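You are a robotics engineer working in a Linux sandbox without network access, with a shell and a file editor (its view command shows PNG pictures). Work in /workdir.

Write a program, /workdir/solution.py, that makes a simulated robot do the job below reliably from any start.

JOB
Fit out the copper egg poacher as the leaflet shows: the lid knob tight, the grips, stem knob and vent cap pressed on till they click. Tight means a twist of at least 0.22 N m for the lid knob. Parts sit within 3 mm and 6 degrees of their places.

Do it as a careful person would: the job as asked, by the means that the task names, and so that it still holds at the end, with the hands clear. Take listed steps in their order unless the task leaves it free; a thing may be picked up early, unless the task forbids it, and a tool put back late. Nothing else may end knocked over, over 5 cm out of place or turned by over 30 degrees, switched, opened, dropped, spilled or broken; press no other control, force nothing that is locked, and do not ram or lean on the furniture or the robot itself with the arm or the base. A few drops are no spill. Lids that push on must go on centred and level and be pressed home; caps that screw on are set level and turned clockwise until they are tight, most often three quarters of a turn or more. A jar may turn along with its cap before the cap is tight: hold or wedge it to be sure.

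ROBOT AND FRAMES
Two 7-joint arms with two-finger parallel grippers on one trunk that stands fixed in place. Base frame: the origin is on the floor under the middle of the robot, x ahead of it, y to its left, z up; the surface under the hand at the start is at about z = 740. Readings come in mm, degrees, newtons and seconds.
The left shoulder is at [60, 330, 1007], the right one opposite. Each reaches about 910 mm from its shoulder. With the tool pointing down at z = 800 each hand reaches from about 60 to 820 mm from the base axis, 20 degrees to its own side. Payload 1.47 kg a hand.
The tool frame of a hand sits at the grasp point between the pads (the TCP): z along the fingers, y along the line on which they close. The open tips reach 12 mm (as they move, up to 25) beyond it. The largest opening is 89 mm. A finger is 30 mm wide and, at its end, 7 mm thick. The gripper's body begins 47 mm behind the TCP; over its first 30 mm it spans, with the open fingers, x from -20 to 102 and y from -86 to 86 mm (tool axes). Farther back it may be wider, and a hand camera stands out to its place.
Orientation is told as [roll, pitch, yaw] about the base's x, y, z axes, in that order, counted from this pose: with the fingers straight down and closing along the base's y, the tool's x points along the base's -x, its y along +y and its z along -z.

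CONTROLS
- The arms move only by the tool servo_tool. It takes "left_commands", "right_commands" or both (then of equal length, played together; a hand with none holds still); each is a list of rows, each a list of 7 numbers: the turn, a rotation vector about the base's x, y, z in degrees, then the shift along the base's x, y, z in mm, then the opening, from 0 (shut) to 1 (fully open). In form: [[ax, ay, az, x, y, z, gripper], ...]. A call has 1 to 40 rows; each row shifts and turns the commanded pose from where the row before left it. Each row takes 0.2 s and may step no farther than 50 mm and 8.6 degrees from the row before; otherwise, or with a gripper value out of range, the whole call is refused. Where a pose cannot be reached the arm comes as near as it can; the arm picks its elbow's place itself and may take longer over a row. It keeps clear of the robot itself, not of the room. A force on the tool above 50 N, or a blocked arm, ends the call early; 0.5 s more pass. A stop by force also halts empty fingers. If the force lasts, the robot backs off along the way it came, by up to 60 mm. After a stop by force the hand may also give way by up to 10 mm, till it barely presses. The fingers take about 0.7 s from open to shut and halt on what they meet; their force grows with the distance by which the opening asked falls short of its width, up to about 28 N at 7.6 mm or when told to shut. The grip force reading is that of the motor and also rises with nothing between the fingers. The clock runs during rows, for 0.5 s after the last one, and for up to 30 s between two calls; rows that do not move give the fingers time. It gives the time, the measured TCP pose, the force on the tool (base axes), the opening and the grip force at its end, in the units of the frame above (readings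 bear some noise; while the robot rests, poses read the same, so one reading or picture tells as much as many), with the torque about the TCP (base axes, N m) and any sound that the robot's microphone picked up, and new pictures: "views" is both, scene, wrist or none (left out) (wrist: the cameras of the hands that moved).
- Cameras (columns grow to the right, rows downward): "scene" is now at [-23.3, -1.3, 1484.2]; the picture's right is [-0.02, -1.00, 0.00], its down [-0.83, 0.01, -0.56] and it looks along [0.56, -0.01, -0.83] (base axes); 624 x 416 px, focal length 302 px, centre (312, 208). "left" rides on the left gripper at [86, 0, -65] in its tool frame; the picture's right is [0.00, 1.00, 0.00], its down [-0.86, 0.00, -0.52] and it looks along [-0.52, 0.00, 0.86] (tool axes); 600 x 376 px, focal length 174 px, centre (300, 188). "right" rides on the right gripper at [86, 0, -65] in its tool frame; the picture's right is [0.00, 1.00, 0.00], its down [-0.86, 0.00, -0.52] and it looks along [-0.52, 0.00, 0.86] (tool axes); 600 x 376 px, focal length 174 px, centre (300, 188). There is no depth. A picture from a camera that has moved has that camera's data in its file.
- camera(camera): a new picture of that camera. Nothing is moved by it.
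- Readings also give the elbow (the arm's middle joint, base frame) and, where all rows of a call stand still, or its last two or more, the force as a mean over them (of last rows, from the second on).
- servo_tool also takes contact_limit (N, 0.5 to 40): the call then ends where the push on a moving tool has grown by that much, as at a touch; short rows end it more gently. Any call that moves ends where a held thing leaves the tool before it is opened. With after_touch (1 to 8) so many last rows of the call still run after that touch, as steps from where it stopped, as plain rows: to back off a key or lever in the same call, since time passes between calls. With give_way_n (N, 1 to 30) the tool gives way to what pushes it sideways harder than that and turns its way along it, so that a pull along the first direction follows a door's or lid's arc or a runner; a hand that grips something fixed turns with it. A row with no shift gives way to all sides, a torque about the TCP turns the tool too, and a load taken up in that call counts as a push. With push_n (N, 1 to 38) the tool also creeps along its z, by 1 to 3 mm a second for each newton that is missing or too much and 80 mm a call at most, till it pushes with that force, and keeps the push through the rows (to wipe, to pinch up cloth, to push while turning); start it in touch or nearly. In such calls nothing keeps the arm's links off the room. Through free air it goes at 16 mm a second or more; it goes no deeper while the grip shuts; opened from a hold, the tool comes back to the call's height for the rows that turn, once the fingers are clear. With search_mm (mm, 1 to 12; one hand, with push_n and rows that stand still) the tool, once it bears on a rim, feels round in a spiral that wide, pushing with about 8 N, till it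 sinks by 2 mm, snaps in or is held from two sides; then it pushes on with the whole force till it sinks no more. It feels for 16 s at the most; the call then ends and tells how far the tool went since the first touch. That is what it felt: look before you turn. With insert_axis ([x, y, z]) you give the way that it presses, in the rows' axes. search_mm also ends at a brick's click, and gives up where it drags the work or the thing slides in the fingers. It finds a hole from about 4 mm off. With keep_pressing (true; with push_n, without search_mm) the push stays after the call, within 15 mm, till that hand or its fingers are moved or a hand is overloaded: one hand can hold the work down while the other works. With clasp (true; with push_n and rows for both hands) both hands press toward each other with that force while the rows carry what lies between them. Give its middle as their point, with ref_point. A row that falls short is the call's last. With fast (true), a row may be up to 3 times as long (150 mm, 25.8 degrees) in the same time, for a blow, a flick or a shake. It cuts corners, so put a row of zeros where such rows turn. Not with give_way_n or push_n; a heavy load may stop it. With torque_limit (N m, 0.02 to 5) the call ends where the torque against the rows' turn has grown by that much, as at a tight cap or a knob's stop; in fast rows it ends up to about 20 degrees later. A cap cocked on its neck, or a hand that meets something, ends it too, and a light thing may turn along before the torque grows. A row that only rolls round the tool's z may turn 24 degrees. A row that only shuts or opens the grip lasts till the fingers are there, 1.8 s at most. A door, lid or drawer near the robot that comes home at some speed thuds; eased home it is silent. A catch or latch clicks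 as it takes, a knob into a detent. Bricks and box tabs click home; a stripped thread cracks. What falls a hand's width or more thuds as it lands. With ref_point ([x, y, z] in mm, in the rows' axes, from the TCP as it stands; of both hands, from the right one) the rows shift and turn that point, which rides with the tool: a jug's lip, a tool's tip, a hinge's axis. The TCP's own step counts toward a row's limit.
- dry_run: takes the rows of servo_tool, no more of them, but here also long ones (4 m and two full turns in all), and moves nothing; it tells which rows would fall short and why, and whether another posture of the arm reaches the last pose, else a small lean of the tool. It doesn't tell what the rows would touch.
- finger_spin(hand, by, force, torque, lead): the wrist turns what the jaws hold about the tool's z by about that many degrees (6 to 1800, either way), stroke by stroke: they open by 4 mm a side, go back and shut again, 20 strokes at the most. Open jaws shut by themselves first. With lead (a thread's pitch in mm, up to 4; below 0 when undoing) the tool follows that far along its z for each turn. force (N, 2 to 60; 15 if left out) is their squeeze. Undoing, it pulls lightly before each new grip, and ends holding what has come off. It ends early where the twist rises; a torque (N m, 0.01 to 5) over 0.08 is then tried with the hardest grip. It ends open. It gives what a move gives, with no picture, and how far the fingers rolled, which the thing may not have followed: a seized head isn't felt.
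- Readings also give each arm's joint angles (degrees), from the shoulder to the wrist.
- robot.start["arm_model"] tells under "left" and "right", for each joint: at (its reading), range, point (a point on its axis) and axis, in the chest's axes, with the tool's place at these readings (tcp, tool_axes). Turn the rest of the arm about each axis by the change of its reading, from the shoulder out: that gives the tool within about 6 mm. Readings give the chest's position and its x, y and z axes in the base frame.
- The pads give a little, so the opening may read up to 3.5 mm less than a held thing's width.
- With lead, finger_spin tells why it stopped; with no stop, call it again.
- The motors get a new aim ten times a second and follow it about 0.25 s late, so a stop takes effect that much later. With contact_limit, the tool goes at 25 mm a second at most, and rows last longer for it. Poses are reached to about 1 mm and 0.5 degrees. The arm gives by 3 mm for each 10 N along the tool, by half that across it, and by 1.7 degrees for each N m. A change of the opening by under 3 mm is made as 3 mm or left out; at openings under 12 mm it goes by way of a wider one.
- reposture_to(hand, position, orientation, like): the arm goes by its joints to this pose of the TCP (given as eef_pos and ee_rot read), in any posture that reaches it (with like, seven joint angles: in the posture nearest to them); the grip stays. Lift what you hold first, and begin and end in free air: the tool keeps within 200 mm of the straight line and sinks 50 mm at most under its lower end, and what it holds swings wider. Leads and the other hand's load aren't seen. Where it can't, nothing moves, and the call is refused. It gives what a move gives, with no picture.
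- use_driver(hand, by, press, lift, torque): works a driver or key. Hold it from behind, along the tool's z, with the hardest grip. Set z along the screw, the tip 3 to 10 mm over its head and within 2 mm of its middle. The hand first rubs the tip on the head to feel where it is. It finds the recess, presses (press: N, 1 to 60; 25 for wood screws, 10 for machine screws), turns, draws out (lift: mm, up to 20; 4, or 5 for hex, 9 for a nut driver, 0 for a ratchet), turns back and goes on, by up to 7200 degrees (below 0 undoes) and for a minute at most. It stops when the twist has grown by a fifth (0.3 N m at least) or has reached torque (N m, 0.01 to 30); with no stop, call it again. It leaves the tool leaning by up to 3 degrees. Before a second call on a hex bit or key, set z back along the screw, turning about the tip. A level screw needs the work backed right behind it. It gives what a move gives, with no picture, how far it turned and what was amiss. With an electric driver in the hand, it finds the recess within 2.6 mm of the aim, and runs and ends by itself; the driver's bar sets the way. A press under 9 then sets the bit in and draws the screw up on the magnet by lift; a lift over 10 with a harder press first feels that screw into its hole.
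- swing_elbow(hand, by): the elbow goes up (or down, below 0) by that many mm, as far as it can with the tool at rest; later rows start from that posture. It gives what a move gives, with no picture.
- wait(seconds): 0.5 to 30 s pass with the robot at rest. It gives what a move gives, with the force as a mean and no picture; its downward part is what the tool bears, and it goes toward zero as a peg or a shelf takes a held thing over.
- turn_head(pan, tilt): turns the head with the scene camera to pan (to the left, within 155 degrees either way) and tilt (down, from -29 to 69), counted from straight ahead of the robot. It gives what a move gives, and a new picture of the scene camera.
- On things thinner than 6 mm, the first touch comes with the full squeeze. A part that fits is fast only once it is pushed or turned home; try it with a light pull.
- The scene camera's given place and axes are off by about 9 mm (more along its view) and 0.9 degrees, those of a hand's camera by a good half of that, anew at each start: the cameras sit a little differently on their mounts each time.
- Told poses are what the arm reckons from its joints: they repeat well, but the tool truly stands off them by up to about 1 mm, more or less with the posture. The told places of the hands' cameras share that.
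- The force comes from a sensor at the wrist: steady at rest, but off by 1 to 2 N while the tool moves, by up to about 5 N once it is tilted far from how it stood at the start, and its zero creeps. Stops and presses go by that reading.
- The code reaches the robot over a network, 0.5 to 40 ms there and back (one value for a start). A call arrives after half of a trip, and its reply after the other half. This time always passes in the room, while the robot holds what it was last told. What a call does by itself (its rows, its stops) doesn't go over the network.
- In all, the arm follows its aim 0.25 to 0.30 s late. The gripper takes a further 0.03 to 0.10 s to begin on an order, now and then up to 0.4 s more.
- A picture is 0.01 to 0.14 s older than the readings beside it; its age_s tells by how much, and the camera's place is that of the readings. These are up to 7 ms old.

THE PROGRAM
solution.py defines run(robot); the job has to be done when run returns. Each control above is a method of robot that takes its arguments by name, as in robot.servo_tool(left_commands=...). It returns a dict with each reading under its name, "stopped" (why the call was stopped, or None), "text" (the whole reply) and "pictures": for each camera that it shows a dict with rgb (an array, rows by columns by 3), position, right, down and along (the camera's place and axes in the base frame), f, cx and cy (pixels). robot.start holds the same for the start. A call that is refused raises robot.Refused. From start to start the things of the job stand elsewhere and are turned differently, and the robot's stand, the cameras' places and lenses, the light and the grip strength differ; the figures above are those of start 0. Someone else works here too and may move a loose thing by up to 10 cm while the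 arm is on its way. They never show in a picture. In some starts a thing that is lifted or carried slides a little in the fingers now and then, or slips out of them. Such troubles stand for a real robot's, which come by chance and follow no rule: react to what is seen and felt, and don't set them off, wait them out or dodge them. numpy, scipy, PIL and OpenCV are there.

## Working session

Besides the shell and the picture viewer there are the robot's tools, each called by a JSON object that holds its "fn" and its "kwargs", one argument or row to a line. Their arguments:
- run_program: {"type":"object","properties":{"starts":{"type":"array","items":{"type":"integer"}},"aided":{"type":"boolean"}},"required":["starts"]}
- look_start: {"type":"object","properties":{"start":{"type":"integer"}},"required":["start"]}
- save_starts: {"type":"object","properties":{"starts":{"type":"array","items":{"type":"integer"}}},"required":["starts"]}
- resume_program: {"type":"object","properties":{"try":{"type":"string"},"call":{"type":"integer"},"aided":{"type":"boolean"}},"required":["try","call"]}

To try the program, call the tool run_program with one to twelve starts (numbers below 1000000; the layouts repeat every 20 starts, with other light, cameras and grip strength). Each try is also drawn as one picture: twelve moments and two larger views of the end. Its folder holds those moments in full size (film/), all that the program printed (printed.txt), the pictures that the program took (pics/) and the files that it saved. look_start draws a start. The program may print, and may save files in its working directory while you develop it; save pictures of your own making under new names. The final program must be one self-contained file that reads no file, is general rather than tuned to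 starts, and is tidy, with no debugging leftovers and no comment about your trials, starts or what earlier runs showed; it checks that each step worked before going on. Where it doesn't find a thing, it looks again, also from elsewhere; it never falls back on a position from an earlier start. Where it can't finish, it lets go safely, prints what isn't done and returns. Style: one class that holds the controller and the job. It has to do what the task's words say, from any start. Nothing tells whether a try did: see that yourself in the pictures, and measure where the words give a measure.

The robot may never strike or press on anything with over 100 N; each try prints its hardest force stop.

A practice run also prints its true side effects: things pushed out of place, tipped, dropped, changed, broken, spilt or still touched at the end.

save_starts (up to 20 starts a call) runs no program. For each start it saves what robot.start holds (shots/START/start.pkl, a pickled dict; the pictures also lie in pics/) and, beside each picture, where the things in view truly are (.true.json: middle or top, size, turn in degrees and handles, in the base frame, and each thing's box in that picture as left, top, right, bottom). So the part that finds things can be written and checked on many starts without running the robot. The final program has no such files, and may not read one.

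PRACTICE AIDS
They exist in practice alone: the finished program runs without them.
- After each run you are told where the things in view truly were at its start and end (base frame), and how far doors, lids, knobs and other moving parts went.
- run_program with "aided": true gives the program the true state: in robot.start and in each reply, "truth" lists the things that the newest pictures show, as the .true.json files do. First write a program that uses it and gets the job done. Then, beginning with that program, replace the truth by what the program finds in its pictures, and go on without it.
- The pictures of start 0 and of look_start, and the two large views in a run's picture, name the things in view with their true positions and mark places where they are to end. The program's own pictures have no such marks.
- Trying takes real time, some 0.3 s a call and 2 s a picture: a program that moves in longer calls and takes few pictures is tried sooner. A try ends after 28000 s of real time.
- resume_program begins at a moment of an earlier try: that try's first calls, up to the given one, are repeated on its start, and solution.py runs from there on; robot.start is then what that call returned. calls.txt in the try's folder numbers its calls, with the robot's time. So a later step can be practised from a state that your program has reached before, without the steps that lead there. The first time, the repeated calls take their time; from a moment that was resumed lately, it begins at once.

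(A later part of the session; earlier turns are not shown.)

```bash
cd /workdir; ls; wc -l src/*; cat w/mk.sh w/p.sh w/dev_log.py w/ed.py; cat src/00_head.py
```

```text
__pycache__
old
pics
runs
shots
solution.py
src
start0
w
  203 src/00_head.py
  284 src/10_motion.py
  177 src/20_vision.py
  278 src/30_survey.py
  163 src/40_plan.py
  292 src/50_work.py
 1397 total
#!/bin/bash
cd /workdir; cat src/[0-9]*.py w/dev_log.py "$@" > solution.py; python3 -m py_compile solution.py && echo built
#!/bin/bash
d=$(ls -d runs/*_start* | tail -1); [ -n "$1" ] && d=$(ls -d runs/$1* | tail -1)
sed -E 's/; the commanded pose[^[]*//; s/\[\]$//; s/ +/ /g' $d/say.txt | cut -c1-${2:-170}


import pickle, traceback, time as _time
np.set_printoptions(suppress=True, precision=2, linewidth=200)
_LOG = []
def _strip(x):
    return Record(kind=x.kind.name, pose=x.pose.copy(), fitted=x.base is not None)
def _wrap(name, after):
    f = getattr(PoacherJob, name)
    def g(self, *a, **k):
        r = f(self, *a, **k); after(self, r, *a, **k); return r
    setattr(PoacherJob, name, g)
def _snap(j, v, cam):
    h = j.held.get(cam)
    _LOG.append(dict(cam=cam, f=v.f, axes=v.axes, origin=v.origin, centre=v.centre, mounts=dict(j.mounts), things=[_strip(t) for t in j.things], leaflet=j.leaflet, table=j.table,
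        held=None if h is None else dict(kind=h.thing.kind.name, offset=h.offset, turn=h.turn, outline=h.outline, width=h.width), truth=j.last_truth,
        state={k: x for k, x in j.now.items() if k not in ('pictures', 'arm_model', 'truth')}))
_OUT = open('say.txt', 'w')
def _say(j, *a): print('%5.0f #%d' % (j.now['t'], len(_LOG)), *a, flush=True, file=_OUT)
_print = print
def print(*a, file=None, flush=True):
    _print(*a, file=_OUT, flush=True)
    if file is None: _print(*[str(x)[:300] for x in a])
def _st(j, h): return '%s y%.1f F%s T%.2f w%.1f' % (j.tcp(h), j.yaw(h), np.array(j.now[h + '_wrist_force']), j.twist(h), j.width(h))
_wrap('snap', _snap)
_wrap('survey', lambda j, r: _say(j, 'survey', ' '.join('%s(%.0f,%.0f,%.0f)' % (t.kind.name.split()[0], *t.pose[[0, 1, 3]]) for t in j.things), 'leaflet', j.leaflet))
_wrap('take', lambda j, r, g: _say(j, 'took', g.thing.kind.name, g.hand, g.thing.pose, 'yaw %.0f pitch %.0f' % (g.yaw, g.pitch), 'off', j.held[g.hand].offset, 'w', j.held[g.hand].width))
_wrap('set_down', lambda j, r, l: _say(j, 'set down', l.pose))
_wrap('lower_in', lambda j, r, h, task, plan: _say(j, '  in', j.tcp(h) - r, 'F', np.array(j.now[h + '_wrist_force']), 'j3 %.0f' % j.joints(h)[2]))
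_wrap('slide_of_load', lambda j, r, h, v: _say(j, '    slide %.1f %.2f' % r, 'err', j.tcp(h) - j.aim[h], 'true', j.true_slide))
_wrap('press_home', lambda j, r, h: _say(j, '  pressed', _st(j, h)))
_wrap('screw_home', lambda j, r, h, *a: _say(j, '  screwed', _st(j, h)))
_wrap('grip_anew', lambda j, r, h, *a: _say(j, '    regrip', _st(j, h)))
_wrap('measure', lambda j, r, v, p, lift: _say(j, '  sits', p.kind.name, relative(p.base.pose, r[0]), '%.2f' % r[1]))
_fit = PoacherJob.fit
def _fit2(self, *a, **k):
    self.last_fit = _fit(self, *a, **k); return self.last_fit
PoacherJob.fit = _fit2
_sp = PoacherJob.sight_poacher
def _sp2(j, views):
    p = j.anchor().pose.copy()
    try: _sp(j, views)
    finally: _say(j, '  poacher', j.last_fit[0], 'd', j.last_fit[0] - p, '%.2f' % j.last_fit[1])
PoacherJob.sight_poacher = _sp2
_note = PoacherJob.note
def _note2(j, h, reply, aim=None):
    heard = [l for l in reply['text'].splitlines() if l.startswith('heard') and 'snap' not in l]
    if heard or reply['stopped'] and not any(w in reply['stopped'] for w in ('as much as was asked', 'by as much', 'torque', 'twist')):
        _say(j, '    !', reply['stopped'], heard, reply[h + '_eef_pos'])
    return _note(j, h, reply, aim)
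PoacherJob.note = _note2
def _snap2(self, camera):
    o = self.robot.camera(camera=camera); self.last_truth = o.get('truth')
    v = self.develop(camera, o['pictures'][camera]); _snap(self, v, camera)
    h = self.held.get(camera); self.true_slide = None
    if h is not None and self.last_truth:
        c = [t for t in self.last_truth if h.thing.kind.name in t['name'] and apart(t['centre'], self.tcp(camera)) < 15 and t['foot_top_z'][0] > self.tcp(camera)[2] - 70]
        if c:
            t = c[-1]; d = (np.r_[t['centre'][:2], t['foot_top_z'][0]] - self.tcp(camera)) @ self.axes(camera) - h.offset
            self.true_slide = round(d[2], 1)
    return v
PoacherJob.snap = _snap2
_run = run
def run(robot):
    t0 = _time.process_time()
    try: _run(robot)
    except Exception: print(traceback.format_exc(limit=-3)[-700:])
    print('cpu %.0f' % (_time.process_time() - t0))
    pickle.dump(_LOG, open('log.pkl', 'wb'))
def sub(fn, a, b, n=1):
    fn = 'src/' + fn; s = open(fn).read(); assert s.count(a) >= 1, (fn, a); open(fn, 'w').write(s.replace(a, b) if n == 0 else s.replace(a, b, n))
def cut(fn, a, b, new):
    fn = 'src/' + fn; s = open(fn).read(); i = s.index(a); k = s.index(b, i + 1) if b else len(s); open(fn, 'w').write(s[:i] + new + s[k:])
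H, M, V, S, P, W = '00_head.py', '10_motion.py', '20_vision.py', '30_survey.py', '40_plan.py', '50_work.py'
"""Fits out the copper egg poacher as its leaflet shows.

Lengths are in mm and angles in degrees, in the robot's base frame.  A thing's
pose is (x, y, z of its underside, yaw).
"""
import math
from types import SimpleNamespace as Record

import cv2
import numpy as np
from scipy.ndimage import gaussian_filter1d, map_coordinates
from scipy.spatial.transform import Rotation

SIDES = {"left": 1, "right": -1}
TABLE = 740.0
FULL_OPEN = 88.8
UP = np.array([0.0, 0.0, 1.0])
FINGERS_DOWN = np.diag([-1.0, 1.0, -1.0])


def wrap(angle, period=360.0):
    return (angle + period / 2) % period - period / 2


def heading(angle):
    return np.array([math.cos(math.radians(angle)), math.sin(math.radians(angle)), 0.0])


def bearing(vector):
    return math.degrees(math.atan2(vector[1], vector[0]))


def apart(a, b):
    return math.hypot(a[0] - b[0], a[1] - b[1])


def tool_axes(yaw, pitch=0.0, roll=0.0):
    return Rotation.from_euler("xyz", [roll, pitch, yaw], degrees=True).as_matrix() @ FINGERS_DOWN


def placed(points, pose):
    """Points of a thing's own frame in the base frame."""
    c, s, _ = heading(pose[3])
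    return np.asarray(points, float) @ np.array([[c, s, 0], [-s, c, 0], [0, 0, 1]]) + pose[:3]


def within(frame, local):
    """A pose that is given in a thing's own frame, in the base frame."""
    return np.r_[placed(local[:3], frame), frame[3] + local[3]]


def relative(frame, pose):
    return within([0, 0, 0, -frame[3]], pose - [*frame[:3], 0])


def without(things, *others):
    return [thing for thing in things if not any(thing is other for other in others)]


def fingertip(opening):
    """How far the fingertips reach beyond the TCP: the linkage swings them forward as it shuts."""
    return math.sqrt(55 ** 2 - (opening / 2 - 9) ** 2) - 30


def hand_outline(opening):
    """Points on the outside of a hand, in its tool frame."""
    tip, half = fingertip(opening), opening / 2
    finger = [(0, 0), (0, 7), (15, 7), (16, 13), (30, 13), (38, 21), (47, 31), (56, 41), (75, 41)]
    points = [(x, side * (half + out), tip - back)
              for side in (-1, 1) for back, out in finger for x in (-16, 0, 16)]
    points += [(x, y, -47) for x in (-20, 10, 40, 70, 102) for y in (-46, -15, 15, 46)]
    points += [(x, y, z) for x in (-42, 30, 106) for y in (-50, 0, 50) for z in (-80, -130)]
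    points += [(*50 * heading(a)[:2], z) for a in range(0, 360, 45) for z in (-190, -260)]
    return np.array(points, float)


def ramp(values, zero, one):
    return np.clip((values - zero) / (one - zero), 0.0, 1.0)


def best_change(misfits, damping, scale, swell=0.5):
    """The change of some values that brings most misfits (in pixels) near zero, and the misfits then.

    Blur makes all edges look a little farther out or in, which is allowed for up to swell.
    """
    now = misfits(np.zeros(len(damping)))
    slopes = np.array([misfits(step) - now for step in 0.01 * np.eye(len(damping))]).T / 0.01
    left, bias = now, 0.0
    for width in scale * np.array([8, 4, 3, 2, 1.5, 1, 1, 1, 1, 1]):
        weights = 1 / (1 + (left / width) ** 2)
        weighted = slopes.T * weights
        change = np.linalg.solve(weighted @ slopes + np.diag(np.square(damping)), -weighted @ (now - bias))
        bias = np.clip(np.average(now + slopes @ change, weights=weights), -swell, swell)
        left = now + slopes @ change - bias
    return change, left


def rings(*circles, at=(0.0, 0.0), count=72):
    """Points on level circles, each given by its radius and height."""
    a = np.linspace(0, 2 * math.pi, count, endpoint=False)
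    return np.vstack([np.c_[at[0] + r * np.cos(a), at[1] + r * np.sin(a), np.full(count, z)] for r, z in circles])


def rounded(radius, top, bevel):
    """The circles of a cylinder's rounded upper edge."""
    return [(radius - bevel * (1 - math.cos(a)), top - bevel * (1 - math.sin(a))) for a in np.radians([0, 30, 60, 90])]


def box(xs, ys, zs):
    return np.array([(x, y, z) for x in xs for y in ys for z in zs], float)


def outline(colour, points, hole=False):
    """A convex piece of a thing whose edge shows in a picture where that colour ends."""
    return Record(colour=colour, points=points, hole=hole)


def kind(name, colour, spot, posts, body=(), marks=(), signs=(), period=0, count=1):
    """What a sort of thing looks like.

    spot: a height, and the radii of a ring of its colour and of a ring around it.
    posts: upright cylinders (x, y, top, radius) that cover it.
    body, marks: its outlines that don't, and that do, show how it is turned.
    signs: a colour, points where it should be strong and points where it should be weak.
    """
    return Record(name=name, colour=colour, spot=spot, posts=np.array(posts, float), body=list(body),
                  marks=list(marks), signs=signs, period=period, count=count)


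LUG, LUG_TOP, VENT = 111.0, 54.0, 42.0
HOLES = [48.2 * heading(a) for a in (45, 135, 225, 315)]
GRIP_SHAPE = np.vstack([rings((3, 0.3), (4.9, 4.5), *rounded(4.9, 12.3, 1.8), at=(x, y), count=12)
                        for x in (-8.8, 8.8) for y in (-22.8, 22.8)])
LEAFLET = Record(width=420.0, top=262.0, depth=195.0, lean=math.radians(30), margin=5.0)

PAN = kind("pan", "grey", (66, 0, 86, 98, 107),
           [(0, 0, 66, 93)] + [(x, y, 69, 19) for x in (-LUG, LUG) for y in (-15, 15)],
           body=[outline("grey", rings((91.3, 66)))],
           marks=[outline("grey", box((85 * s, 122.8 * s), (-23.5, 23.5), (51, 54))) for s in (-1, 1)],
           signs=("grey", box((-118, -108, 108, 118), range(-21, 22, 6), [54]),
                  box((-112, 112), (-36, -28, 28, 36), [54])), period=180)
GRIP = kind("side grip", "black", (12, 0, 12, 35, 42), [(0, y, 15, 18) for y in (-14, 0, 14)],
            marks=[outline("black", GRIP_SHAPE)],
            signs=("black", box((-10, 0, 10), (-25, -19, 19, 25), [10]), box((-20, 20), (-20, -10, 10, 20), [10])),
            period=180, count=2)
RACK = kind("rack", "grey", (2, 0, 80, 88, 98), [(0, 0, 2, 84), (0, 0, 24, 7)],
            body=[outline("grey", rings((83.6, 1), (83.6, 2)))],
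            marks=[outline("grey", rings((24.6, 1), at=hole, count=48), hole=True) for hole in HOLES],
            signs=("grey", np.vstack([rings((28, 2), at=hole, count=12) for hole in HOLES]),
                   np.vstack([rings((21, 2), at=hole, count=12) for hole in HOLES])), period=90)
STEM_KNOB = kind("stem knob", "blue", (9, 0, 8, 15, 21), [(0, 0, 14, 10)],
                 body=[outline("blue", rings((10, 0), *rounded(10, 14, 3)))])
CUP = kind("egg cup", "grey", (24, 0, 26, 33, 40), [(0, 0, 26, 28), (25, 0, 42, 8)],
           body=[outline("grey", rings((28.1, 24.8), (28.1, 25.6)))],
           marks=[outline("light", box((23.5, 26.5), (-7, 7), [42]))],
           signs=("light", box([25], range(-6, 7, 2), [42]), box([25], range(-6, 7, 2), (27, 30))),
           period=360, count=4)
LID = kind("lid", "copper", (12, 15, 75, 97, 106),
           [(0, 0, 10, 92), (0, 0, 18, 75), (0, 0, 24, 50), (0, 0, 44, 7), (VENT, 0, 31, 4)],
           body=[outline("grey", rings((91.5, 8.1))), outline("copper", rings((82.4, 8.8)))],
           marks=[outline("steel", rings((3, 22), (3, 30.5), at=(VENT, 0), count=24))],
           signs=("steel", rings((1.5, 30), (1, 26), at=(VENT, 0), count=6), rings((9, 24), at=(VENT, 0), count=12)),
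           period=360)
COLLAR = kind("collar", "yellow", (8, 10, 19, 26, 32), [(0, 0, 9, 21)],
              body=[outline("yellow", rings((20.8, 0), (20.8, 8.5)))])
LID_KNOB = kind("lid knob", "black", (20, 0, 15, 25, 32), [(0, 0, 26, 17)],
                body=[outline("black", rings((11.5, 0), (16.9, 14.2), *rounded(16.9, 25.3, 2.7)))])
VENT_CAP = kind("vent cap", "red", (9, 0, 6, 13, 19), [(0, 0, 14, 8)],
                body=[outline("red", rings((7.4, 0), *rounded(7.4, 13.7, 2.7)))])
KINDS = (PAN, LID, RACK, CUP, GRIP, LID_KNOB, COLLAR, STEM_KNOB, VENT_CAP)


def step(what, base, places, holds, entry, rest, fixing=None, seated=None):
    """A step of the leaflet.

    places: where the parts go, in the frame of the base that takes them.
    holds: ways to hold the part (width, height of the fingertips, turn of the hand against the part or None
        for any); it is fitted in the first, the others only serve to shift it.
    entry, rest: how far above its place it first can touch anything, and where a light push leaves it.
    seated: its outlines that show once it is in place.
    """
    return Record(kind=what, base=base, places=np.array(places, float), holds=holds, entry=entry, rest=rest,
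                  fixing=fixing, seated=seated or what.body + what.marks)


STEPS = (
    step(GRIP, PAN, [(LUG, 0, LUG_TOP, 0), (-LUG, 0, LUG_TOP, 0)], [(56.2, 2, 0), (28, 2, 90)], 9, 0.8, "press"),
    step(RACK, PAN, [(0, 0, 42, 0)], [(12.9, 4, None)], 26, 0,
         seated=[outline(None, rings((24.6, 2), at=hole, count=48)) for hole in HOLES]),
    step(STEM_KNOB, RACK, [(0, 0, 16, 0)], [(19.5, 2.3, None)], 9, 1.1, "press"),
    step(CUP, RACK, [(*hole[:2], -21.4, bearing(hole)) for hole in HOLES], [(56.2, 19, 0), (56.2, 19, None)], 52, 5.6,
         seated=[outline("light", rings((28.1, 25.6))), *CUP.marks]),
    step(LID, PAN, [(0, 0, 60, 0), (0, 0, 60, 180)], [(14, 25, None)], 14, 0, seated=LID.body[1:] + LID.marks),
    step(COLLAR, LID, [(0, 0, 23.8, 0)], [(41.7, 2, None)], 21, 0),
    step(LID_KNOB, LID, [(0, 0, 33, 0)], [(33.5, 10, None)], 11, 3.8, "screw"),
    step(VENT_CAP, LID, [(VENT, 0, 24.3, 0)], [(14.6, 2, None)], 8, 1.2, "press"),
)
STEP_OF = {each.kind.name: each for each in STEPS}
TIGHT, PITCH = 0.27, 1.1
SLIDES = np.arange(-10.0, 14.1, 0.25)
NEAREST, FARTHEST = 245.0, 685.0
```

```bash
cd /workdir; cat src/10_motion.py
```

```text
class PoacherJob:
    """The controller of the robot and the job."""

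    def __init__(self, robot):
        self.robot = robot
        self.now = robot.start
        self.arms = {hand: self.read_arm(hand) for hand in SIDES}
        self.aim = {hand: self.tcp(hand) for hand in SIDES}
        self.opening = {hand: FULL_OPEN for hand in SIDES}
        self.parking = {hand: self.posture(hand, self.arms[hand].point[0] + [240, 70 * side, 70], 120 * side)
                        for hand, side in SIDES.items()}
        self.mounts = {camera: np.zeros(6) for camera in ("scene", *SIDES)}
        self.things = []
        self.table = self.leaflet = self.fallen = None
        self.table_colour = {}
        self.held = {hand: None for hand in SIDES}

    # ------------------------------------------------------------------ readings

    def tcp(self, hand):
        return np.array(self.now[hand + "_eef_pos"], float)

    def yaw(self, hand):
        return self.now[hand + "_ee_rot"][2]

    def axes(self, hand):
        roll, pitch, yaw = self.now[hand + "_ee_rot"]
        return tool_axes(yaw, pitch, roll)

    def width(self, hand):
        return self.now[hand + "_grip_width"]

    def push(self, hand):
        return self.now[hand + "_wrist_force"][2]

    def twist(self, hand):
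        return self.now[hand + "_torque"][2]

    def joints(self, hand):
        return np.array(self.now[hand + "_joint angles"], float)

    # ---------------------------------------------------------------- kinematics

    def read_arm(self, hand):
        model = self.robot.start["arm_model"][hand]
        chest = np.array(self.robot.start["chest position"])
        axis = np.array(model["axis"])
        axis /= np.linalg.norm(axis, axis=1)[:, None]
        return Record(at=np.array(model["at"]), axis=axis, point=np.array(model["point"]) + chest,
                      cross=np.array([np.cross(np.eye(3), a) for a in axis]), range=np.array(model["range"]),
                      tcp=np.array(model["tcp"]) + chest, tool=np.array(model["tool_axes"]).T)

    def forward(self, hand, joints):
        """The TCP, the tool's axes, and a point and the axis of each joint."""
        arm = self.arms[hand]
        turn, shift, points, axes = np.eye(3), np.zeros(3), [], []
        for axis, point, cross, angle in zip(arm.axis, arm.point, arm.cross, np.radians(joints - arm.at)):
            points.append(turn @ point + shift)
            axes.append(turn @ axis)
            step = np.eye(3) + math.sin(angle) * cross + (1 - math.cos(angle)) * cross @ cross
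            shift = shift + turn @ (point - step @ point)
            turn = turn @ step
        return turn @ arm.tcp + shift, turn @ arm.tool, np.array(points), np.array(axes)

    def posture(self, hand, place, yaw, pitch=0.0, roll_limit=162.0):
        """Joint angles for a pose with the elbow straight up, or None if it isn't well within reach."""
        arm, side, goal = self.arms[hand], SIDES[hand], tool_axes(yaw, pitch)
        azimuth = bearing(place - arm.point[0])
        joints = np.array([-side * azimuth, 0, 0, 130, 0, 45, wrap(side * (yaw - azimuth) - 180)])
        moving = [0, 1, 3, 4, 5, 6]
        for _ in range(25):
            tcp, tool, points, axes = self.forward(hand, joints)
            error = np.r_[place - tcp, 150 * np.cross(tool.T, goal.T).sum(0)]
            if np.abs(error).max() < 0.03:
                joints[6] = wrap(joints[6])
                within = np.all((joints >= arm.range[:, 0]) & (joints <= arm.range[:, 1]))
                return joints if within and 38 <= joints[3] <= 177 and abs(joints[6]) <= roll_limit else None
            jacobian = np.radians(np.vstack([np.cross(axes, tcp - points).T, 300 * axes.T]))[:, moving]
            step = np.linalg.solve(jacobian.T @ jacobian + 1e-3 * np.eye(6), jacobian.T @ error)
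            joints[moving] += step * min(1.0, 25 / np.abs(step).max())
        return None

    # ----------------------------------------------------------------- clearance

    def links(self, hand, joints):
        """Spheres (x, y, z, radius) that cover an arm from its foot to its hand."""
        tcp, tool, points, _ = self.forward(hand, joints)
        foot = np.r_[points[0][:2], TABLE]
        chain = [(foot, points[0], 70), (points[0], points[3], 75), (points[3], points[5], 60),
                 (points[6], tcp + tool @ [25, 0, -50], 90)]
        return np.array([np.r_[a + share * (b - a), radius]
                         for a, b, radius in chain for share in np.linspace(0, 1, 6)])

    def posts(self, skip=()):
        """Upright cylinders (x, y, top, radius) that cover the things on the table."""
        return np.vstack([[0, 0, 0, 0]] + [np.c_[placed(thing.kind.posts[:, :3], thing.pose), thing.kind.posts[:, 3]]
                                           for thing in without(self.things, *skip)])

    def room(self, points, skip=()):
        """How far each point is from the leaflet and from the things on the table."""
        posts = self.posts(skip)
        offset = points[:, None] - posts[:, :3]
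        gaps = np.maximum(np.hypot(offset[..., 0], offset[..., 1]) - posts[:, 3], offset[..., 2]).min(1)
        if self.leaflet is not None:
            offset = points - self.leaflet[:3]
            behind, across = offset @ heading(self.leaflet[3]), offset @ heading(self.leaflet[3] + 90)
            before = offset[:, 2] * math.sin(LEAFLET.lean) - behind * math.cos(LEAFLET.lean)
            outside = [np.abs(across) - LEAFLET.width / 2, offset[:, 2] - LEAFLET.top, before, behind - LEAFLET.depth]
            gaps = np.minimum(gaps, np.max(outside, 0) - LEAFLET.margin)
        return gaps

    def clearance(self, hand, joints, opening=None, skip=()):
        """The least gap between an arm, with what it holds, and everything else.

        With an opening it tells of a planned pose, for which the other arm will be parked.
        """
        tcp, tool, _, _ = self.forward(hand, joints)
        points = hand_outline(self.width(hand) if opening is None else opening)
        load = self.held[hand]
        if load is not None:
            points, skip = np.vstack([points, load.outline]), (*skip, load.thing)
        points = tcp + points @ tool.T
        own = self.links(hand, joints)
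        other = next(self.links(name, self.joints(name) if opening is None else self.parking[name])
                     for name in SIDES if name != hand)
        spheres = np.vstack([own[:6], other])
        to_arms = np.linalg.norm(points[:, None] - spheres[:, :3], axis=2) - spheres[:, 3]
        between = np.linalg.norm(own[6:18, None, :3] - other[:, :3], axis=2) - own[6:18, 3:] - other[:, 3]
        forearm = self.room(own[12:18, :3], skip) - own[12:18, 3]
        return min(self.room(points, skip).min(), to_arms.min(), between.min(), forearm.min())

    # -------------------------------------------------------------------- motion

    def note(self, hand, reply, aim=None):
        """Takes in the reply to a move, and whether the hand still has what it held."""
        self.now = reply
        self.aim[hand] = self.tcp(hand) if aim is None or reply["stopped"] else aim
        load = self.held[hand]
        if load is not None:
            load.clicked |= any(line.startswith("heard") and ("snap" in line or "click" in line)
                                for line in reply["text"].splitlines())
            if self.width(hand) < load.width - 4 or "left the tool" in (reply["stopped"] or ""):
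                self.lose(hand)
        return reply["stopped"]

    def lose(self, hand):
        part = self.held[hand].thing
        self.held[hand] = None
        self.things = without(self.things, part)
        self.fallen = Record(kind=part.kind, hand=hand, near=self.tcp(hand))
        raise RuntimeError(f"the {part.kind.name} slipped out of the {hand} hand")

    def play(self, hand, moves, **options):
        """Plays rows of a shift and a turn about the vertical; tells why the hand stopped, if it did."""
        grip = min(1.0, self.opening[hand] / FULL_OPEN)
        rows = [[0.0, 0.0, turn, x, y, z, grip] for x, y, z, turn in moves.tolist()]
        reply = self.robot.servo_tool(**{hand + "_commands": rows}, **options)
        return self.note(hand, reply, None if "push_n" in options else self.aim[hand] + moves[:, :3].sum(0))

    def servo(self, hand, shift=(0, 0, 0), turn=0.0, stride=15.0, pace=8.0, rest=0, **options):
        """Shifts and turns a hand in even rows, which some rows at rest may follow."""
        count = min(40 - rest, max(1, math.ceil(np.linalg.norm(shift) / stride), math.ceil(abs(turn) / pace)))
        return self.play(hand, np.array([np.r_[shift, turn] / count] * count + [np.zeros(4)] * rest), **options)

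    def feel_to(self, hand, place):
        """Goes slowly to a place, and stops at the first light touch."""
        shift = place - self.aim[hand]
        return self.servo(hand, shift, stride=max(1.0, np.linalg.norm(shift) / 24), contact_limit=3.5)

    def set_opening(self, hand, opening):
        if opening != self.opening[hand]:
            self.opening[hand] = opening
            self.servo(hand)

    def swing(self, hand, joints):
        """Goes to a posture by the joints."""
        tcp, tool, _, _ = self.forward(hand, joints)
        orientation = Rotation.from_matrix(tool @ FINGERS_DOWN).as_euler("xyz", degrees=True)
        reply = self.robot.reposture_to(hand=hand, position=tcp.tolist(), orientation=orientation.tolist(),
                                        like=joints.tolist())
        if self.note(hand, reply, tcp):
            raise RuntimeError(f"the {hand} arm was stopped: {reply['stopped']}")

    def way_is_clear(self, hand, stations):
        """Whether the arm keeps its distance all along a chain of postures."""
        first, last = (self.clearance(hand, stations[i]) for i in (0, -1))
        start, goal = (self.forward(hand, stations[i])[0] for i in (0, -1))
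        for a, b in zip(stations, stations[1:]):
            length = np.linalg.norm(self.forward(hand, a)[0] - self.forward(hand, b)[0])
            for share in np.linspace(0, 1, 3 + int(length / 25 + abs(a[6] - b[6]) / 15))[1:]:
                joints = a + share * (b - a)
                tcp = self.forward(hand, joints)[0]
                needed = min(18.0, first - 2 + apart(tcp, start) / 4, last - 2 + apart(tcp, goal) / 4)
                if self.clearance(hand, joints) < needed or tcp[2] < min(start[2], goal[2]) - 10:
                    return False
        return True

    def travel(self, hand, place, yaw, pitch=0.0):
        """Goes through free air to a pose, by the lowest way that is clear."""
        goal = self.posture(hand, place, yaw, pitch, roll_limit=172)
        if goal is None:
            raise RuntimeError(f"the {hand} hand can't reach {np.round(place)}")
        here, start, shoulder = self.tcp(hand), self.joints(hand), self.arms[hand].point[0]

        def station(over, height, like, reach):
            """The posture at a height over a point, drawn within the arm's reach."""
            azimuth = bearing(over - shoulder)
            spot = shoulder + np.clip(apart(over, shoulder), 230, reach) * heading(azimuth)
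            joints = self.posture(hand, np.r_[spot[:2], height], azimuth + 180)
            return None if joints is None else np.r_[joints[:6], like[6]]

        def routes():
            yield []
            for height in (820, 850, 880, 910, 940, 980, 1080):
                for reach in (720, 660, 560, 430):
                    rise = station(here, max(height, here[2]), start, reach)
                    fall = station(place, max(height, place[2]), goal, reach)
                    yield from ([rise], [fall], [rise, fall])

        for route in routes():
            if all(joints is not None for joints in route) and self.way_is_clear(hand, [start, *route, goal]):
                for joints in route:
                    if np.abs(joints - self.joints(hand)).max() > 1 and np.abs(joints - goal).max() > 1:
                        self.swing(hand, joints)
                self.swing(hand, goal)
                return
        raise RuntimeError(f"there is no clear way for the {hand} hand")

    def skim(self, hand, path, pitch):
        """The lowest heights at which a hand and its load pass safely over everything along a path."""
        load = self.held[hand]
        shape = np.vstack([np.pad(hand_outline(load.width), ((0, 0), (0, 1))), load.discs])
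        posts, heights = self.posts([load.thing]), []
        for pose in path:
            points = shape[:, :3] @ tool_axes(pose[3], pitch).T
            gaps = np.linalg.norm(points[:, None, :2] + pose[:2] - posts[:, :2], axis=2) - shape[:, 3:] - posts[:, 3]
            tops = np.where(gaps < 20, posts[:, 2], TABLE).max(1)
            heights.append((tops - points[:, 2]).max() + 12)
        heights[-1] = max(heights[-1], path[-1, 2])
        along = np.r_[0, np.cumsum(np.linalg.norm(np.diff(path, axis=0) * [1, 1, 0, 1], axis=1))]
        return (np.array(heights) - np.maximum(np.abs(along - along[:, None]) - 15, 0)).max(1)

    def carry(self, hand, place, yaw, pitch=0.0):
        """Takes a part to a place in one sweep, and keeps it low on the way."""
        start, shoulder = np.r_[self.aim[hand], self.yaw(hand)], self.arms[hand].point[0]
        goal = self.posture(hand, place, yaw, pitch, roll_limit=172)
        if goal is None:
            raise RuntimeError(f"the {hand} hand can't reach {np.round(place)}")
        azimuth, shares = bearing(start[:3] - shoulder), np.linspace(0, 1, 31)
        sweep = wrap(bearing(place - shoulder) - azimuth)
        turn = sweep + SIDES[hand] * (goal[6] - self.joints(hand)[6])
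        end = np.r_[place, start[3] + turn + wrap(yaw - start[3] - turn)]
        radii = np.linspace(apart(start, shoulder), apart(end, shoulder), len(shares))
        ways = []
        for bend in (0, 50, -50, 100, 170):
            path = np.linspace(start, end, len(shares))
            bent = np.clip(radii - bend * np.sin(math.pi * shares), min(NEAREST, radii.min()), max(FARTHEST, radii.max()))
            path[:, :2] = [(shoulder + radius * heading(azimuth + share * sweep))[:2] for radius, share in zip(bent, shares)]
            path[:, 2] = self.skim(hand, path, pitch)
            rows = np.maximum(np.linalg.norm(np.diff(path[:, :3], axis=0), axis=1) / 40, np.abs(np.diff(path[:, 3])) / 8)
            ways.append((rows @ (path[1:, 2] - start[2] + 20), path, np.r_[0, np.cumsum(rows + 1e-6)]))
        for _, path, clock in sorted(ways, key=lambda way: way[0]):
            postures = [self.posture(hand, pose[:3], pose[3], pitch, roll_limit=173) for pose in path]
            if all(joints is not None and self.clearance(hand, joints) > 6 for joints in postures[1:-1]):
                ticks = np.linspace(0, clock[-1], math.ceil(clock[-1]) + 1)
                rise, fall = (np.linspace(a, b, math.ceil(abs(a[2] - b[2]) / 40) + 1)
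                              for a, b in ((start, path[0]), (path[-1], end)))
                moves = np.diff([*rise, *np.transpose([np.interp(ticks, clock, part) for part in path.T]), *fall], axis=0)
                for first in range(0, len(moves), 40):
                    if self.play(hand, moves[first:first + 40]):
                        raise RuntimeError(f"the {hand} arm was stopped: {self.now['stopped']}")
                return
        self.servo(hand, 30 * UP)
        self.travel(hand, place, yaw, pitch)

    def park(self, hand):
        """Takes an arm out of the way of the other one and of the head camera."""
        place = self.forward(hand, self.parking[hand])[0]
        if np.linalg.norm(self.tcp(hand) - place) > 20:
            self.travel(hand, place, 120 * SIDES[hand])

    def make_way_for(self, hand):
        self.park("left" if hand == "right" else "right")
```

```bash
cd /workdir; cat src/20_vision.py
```

```text
    # ------------------------------------------------------------------ pictures

    def snap(self, camera):
        return self.develop(camera, self.robot.camera(camera=camera)["pictures"][camera])

    def develop(self, camera, picture):
        """A picture with its camera, its colours against the table's, and the part that the hand hides."""
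        left, _, right = np.linalg.svd([picture["right"], picture["down"], picture["along"]])
        view = Record(camera=camera, rgb=picture["rgb"].astype(np.float32), f=picture["f"], axes=left @ right,
                      origin=np.array(picture["position"], float),
                      centre=np.array([picture["cx"], picture["cy"]]) - 0.5)
        view.open = np.ones(view.rgb.shape[:2], np.uint8)
        if camera in SIDES:
            self.mask_hand(view)
        logs = np.log(cv2.GaussianBlur(view.rgb, (0, 0), 0.7) + 8)
        pixels, seen = self.pixels(view, box(range(150, 900, 10), range(-600, 600, 10), [TABLE]))
        samples = logs[tuple(pixels[seen].round().astype(int).T[::-1])]
        bluish = samples[(samples[:, 2] - samples[:, 0] > 0.13) & (samples[:, 2] - samples[:, 1] > 0.05)]
        if len(bluish) >= 60 or camera not in self.table_colour:
            self.table_colour[camera] = np.median(np.c_[bluish[:, ::2] - bluish[:, 1:2], bluish[:, 1]], 0)
        red, blue, light = (logs[..., 0] - logs[..., 1], logs[..., 2] - logs[..., 1], logs[..., 1])
        red, blue, light = (values - float(usual) for values, usual in zip((red, blue, light), self.table_colour[camera]))
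        warm = red - blue
        vivid = ramp(warm, 0.6, 0.9)
        hue = np.degrees(np.arctan2(-blue - 0.1, red - 0.1))
        grey = ramp(warm, 0.08, 0.24) * (1 - vivid)
        view.colours = {
            "light": light,
            "table": 1 - ramp(np.maximum(np.abs(warm + 0.03) - 0.03, np.abs(red + blue)), 0.1, 0.22),
            "grey": grey,
            "black": np.maximum(0.5 * grey, ramp(light, -0.4, -1.1)),
            "steel": 1 - vivid,
            "white": ramp(warm, 0.08, 0.24) * ramp(light, 0.0, 0.35),
            "blue": ramp(-warm, 0.15, 0.5),
            "red": vivid * ramp(hue, 30, 18),
            "copper": vivid * ramp(hue, 15, 27) * ramp(hue, 66, 56),
            "yellow": vivid * ramp(hue, 52, 64),
        }
        return view

    def mask_hand(self, view):
        hand = view.camera
        half, tip = self.width(hand) / 2, fingertip(self.width(hand))
        pieces = [piece * [1, side, 1] for side in (-1, 1) for piece in (
            box((-15, 15), (half, half + 13), (tip, tip - 38)),
            np.vstack([box((-18, 18), (half - 2, half + 22), [tip - 34]), box((-22, 22), (5, half + 44), [-50])]))]
        if self.held[hand] is not None:
            pieces.append(self.held[hand].outline)
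        margin = 3 if self.mounts[hand].any() else 18
        view.fingers = view.open
        for number, piece in enumerate(pieces):
            if number == 4:
                view.open = view.fingers.copy()
            hull = cv2.convexHull(self.project(view, self.tcp(hand) + piece @ self.axes(hand).T).astype(np.int32))
            cv2.fillConvexPoly(view.open, hull, 0)
            cv2.polylines(view.open, [hull], True, 0, 2 * margin)

    def lens(self, view, mount=None):
        """Where a camera truly is and how it is turned, given how it sits on its mount."""
        mount = self.mounts[view.camera] if mount is None else mount
        return view.origin + mount[:3] @ view.axes, cv2.Rodrigues(np.radians(mount[3:]))[0] @ view.axes

    def project(self, view, points, mount=None):
        origin, axes = self.lens(view, mount)
        local = (points - origin) @ axes.T
        return view.centre + view.f * local[..., :2] / np.maximum(local[..., 2:], 1.0)

    def pixels(self, view, points):
        """Where points fall in a picture, and which of them it shows, at not too flat an angle."""
        pixels, rays = self.project(view, points), view.origin - points
        return pixels, self.shown(view.open, pixels) & (rays[..., 2] > 0.48 * np.linalg.norm(rays, axis=-1))

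    @staticmethod
    def shown(mask, pixels):
        corner = np.array(mask.shape[::-1]) - 4
        columns, rows = np.moveaxis(np.clip(pixels, 0, corner).astype(int), -1, 0)
        return np.all((pixels > 3) & (pixels < corner), -1) & (mask[rows, columns] > 0)

    @staticmethod
    def sample(image, pixels):
        return map_coordinates(image, [pixels[..., 1], pixels[..., 0]], order=1, mode="nearest")

    # --------------------------------------------------------------- model fitting

    def trace(self, view, shape, pose, others=()):
        """Points round a shape's outline in a picture: in its own frame, in pixels, and their normals."""
        corners = self.project(view, placed(shape.points, pose))
        hull = cv2.convexHull(corners.astype(np.float32), returnPoints=False)[:, 0]
        sides = corners[np.roll(hull, -1)] - corners[hull]
        lengths = np.maximum(np.linalg.norm(sides, axis=1), 1e-9)
        along = np.linspace(0, lengths.sum(), int(np.clip(lengths.sum() / 1.5, 16, 240)), endpoint=False)
        side = np.searchsorted(np.cumsum(lengths), along, side="right")
        share = ((along - np.cumsum(lengths)[side]) / lengths[side] + 1)[:, None]
        points = shape.points[hull[side]] * (1 - share) + shape.points[np.roll(hull, -1)[side]] * share
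        pixels, keep = self.pixels(view, placed(points, pose))
        normals = (sides / lengths[:, None])[side] @ [[0, -1], [1, 0]]
        for other in others:
            if other is not shape and other.colour == shape.colour and not (other.hole or shape.hole):
                cover = cv2.convexHull(self.project(view, placed(other.points, pose)).astype(np.float32))[:, 0]
                outward = (np.roll(cover, -1, 0) - cover) @ [[0, -1], [1, 0]]
                outward /= np.maximum(np.linalg.norm(outward, axis=1), 1e-9)[:, None]
                keep &= (pixels @ outward.T - (cover * outward).sum(1)).max(1) > 1.0
        return points[keep], pixels[keep], normals[keep] * (-1 if shape.hole else 1)

    def match(self, view, shapes, pose, window):
        """Pairs the outlines of a thing with the nearest edges in a picture."""
        offsets = np.arange(-window - 3, window + 3.01, 0.25)
        pairs, sought = [(np.zeros((0, 3)), np.zeros((0, 2)), np.zeros((0, 2)))], 0
        for shape in shapes:
            points, pixels, normals = self.trace(view, shape, pose, shapes)
            if not len(points):
                continue
            across = pixels[:, None] + offsets[:, None] * normals[:, None]
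            profile = np.stack([self.sample(view.rgb[..., c], across) for c in range(3)], -1)
            slope = 4 * gaussian_filter1d(profile, 2.5, axis=1, order=1)
            each = np.arange(len(points))
            if shape.colour is None:
                steep = np.linalg.norm(slope, axis=-1) * (np.abs(offsets) <= window)
                good = steep.max(1) > 3
            else:
                fall = -4 * gaussian_filter1d(self.sample(view.colours[shape.colour], across), 3, axis=1, order=1)
                border = 12 + fall[:, 12:-12].argmax(1)
                good = fall[each, border] > 0.12
                contrast = profile[each, border + 8] - profile[each, border - 5]
                steep = np.maximum(np.einsum("ijc,ic->ij", slope, contrast), 0)
                steep[np.abs(offsets - offsets[border][:, None]) > 2] = 0
            peak = np.clip(steep.argmax(1), 1, len(offsets) - 2)
            before, top, after = (steep[each, peak + k] for k in (-1, 0, 1))
            good &= (before > 0) & (after > 0)
            offset = offsets[peak] + 0.125 * (before - after) / np.minimum(before - 2 * top + after, -1e-6)
            pairs.append((points[good], normals[good], (pixels + offset[:, None] * normals)[good]))
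            sought += len(points)
        points, normals, edges = (np.vstack(column) for column in zip(*pairs))
        return Record(view=view, points=points, normals=normals, edges=edges, sought=sought)

    def misfit(self, match, pose, mount=None):
        return ((self.project(match.view, placed(match.points, pose), mount) - match.edges) * match.normals).sum(1)

    def fit(self, views, shapes, pose, windows=(4, 2, 1.5), free=(1, 1, 0, 1)):
        """Moves a thing's model onto its edges; gives the pose and the share of the outline that bears it out."""
        pose, free = np.array(pose, float), np.array(free, float)
        for window in windows:
            matches = [self.match(view, shapes, pose, window) for view in views]
            if sum(len(match.points) for match in matches) < 8:
                return pose, 0.0
            change, left = best_change(lambda change: np.concatenate([self.misfit(match, pose + free * change)
                                                                      for match in matches]),
                                       [0.05, 0.05, 0.15, 0.05], 0.2 * window)
            pose = pose + free * change
        return pose, np.sum(np.abs(left) < 0.8) / max(sum(match.sought for match in matches), 16)

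    def find_turn(self, views, what, pose):
        """Tries all turns of a thing for the one at which its signs stand out best."""
        colour, strong, weak = what.signs
        yaws = np.arange(0.0, what.period, 3.0)
        points = np.array([placed(np.vstack([strong, weak]), np.r_[pose[:3], yaw]) for yaw in yaws])
        evidence = np.zeros(len(yaws))
        for view in views:
            pixels, seen = self.pixels(view, points)
            values = self.sample(view.colours[colour], pixels) * seen
            means = [values[:, part].sum(1) / np.maximum(seen[:, part].sum(1), 1)
                     for part in (slice(len(strong)), slice(len(strong), None))]
            evidence += (means[0] - means[1]) * seen.mean(1) ** 2
        return np.r_[pose[:3], yaws[evidence.argmax()]]

    def locate(self, views, what, pose, lift=False):
        """The pose of a thing that lies about there, turned any way."""
        windows = (9, 4, 2, 1.5) if what.spot[2] > 50 else (5, 3, 2, 1.5)
        if what.body:
            pose, score = self.fit(views, what.body, pose, windows[:2], free=(1, 1, lift, 0))
            if score < 0.25:
                return pose, score
            windows = windows[1:]
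        if what.period:
            pose = self.find_turn(views, what, pose)
        return self.fit(views, what.body + what.marks, pose, windows, (1, 1, lift, what.period > 0))
```

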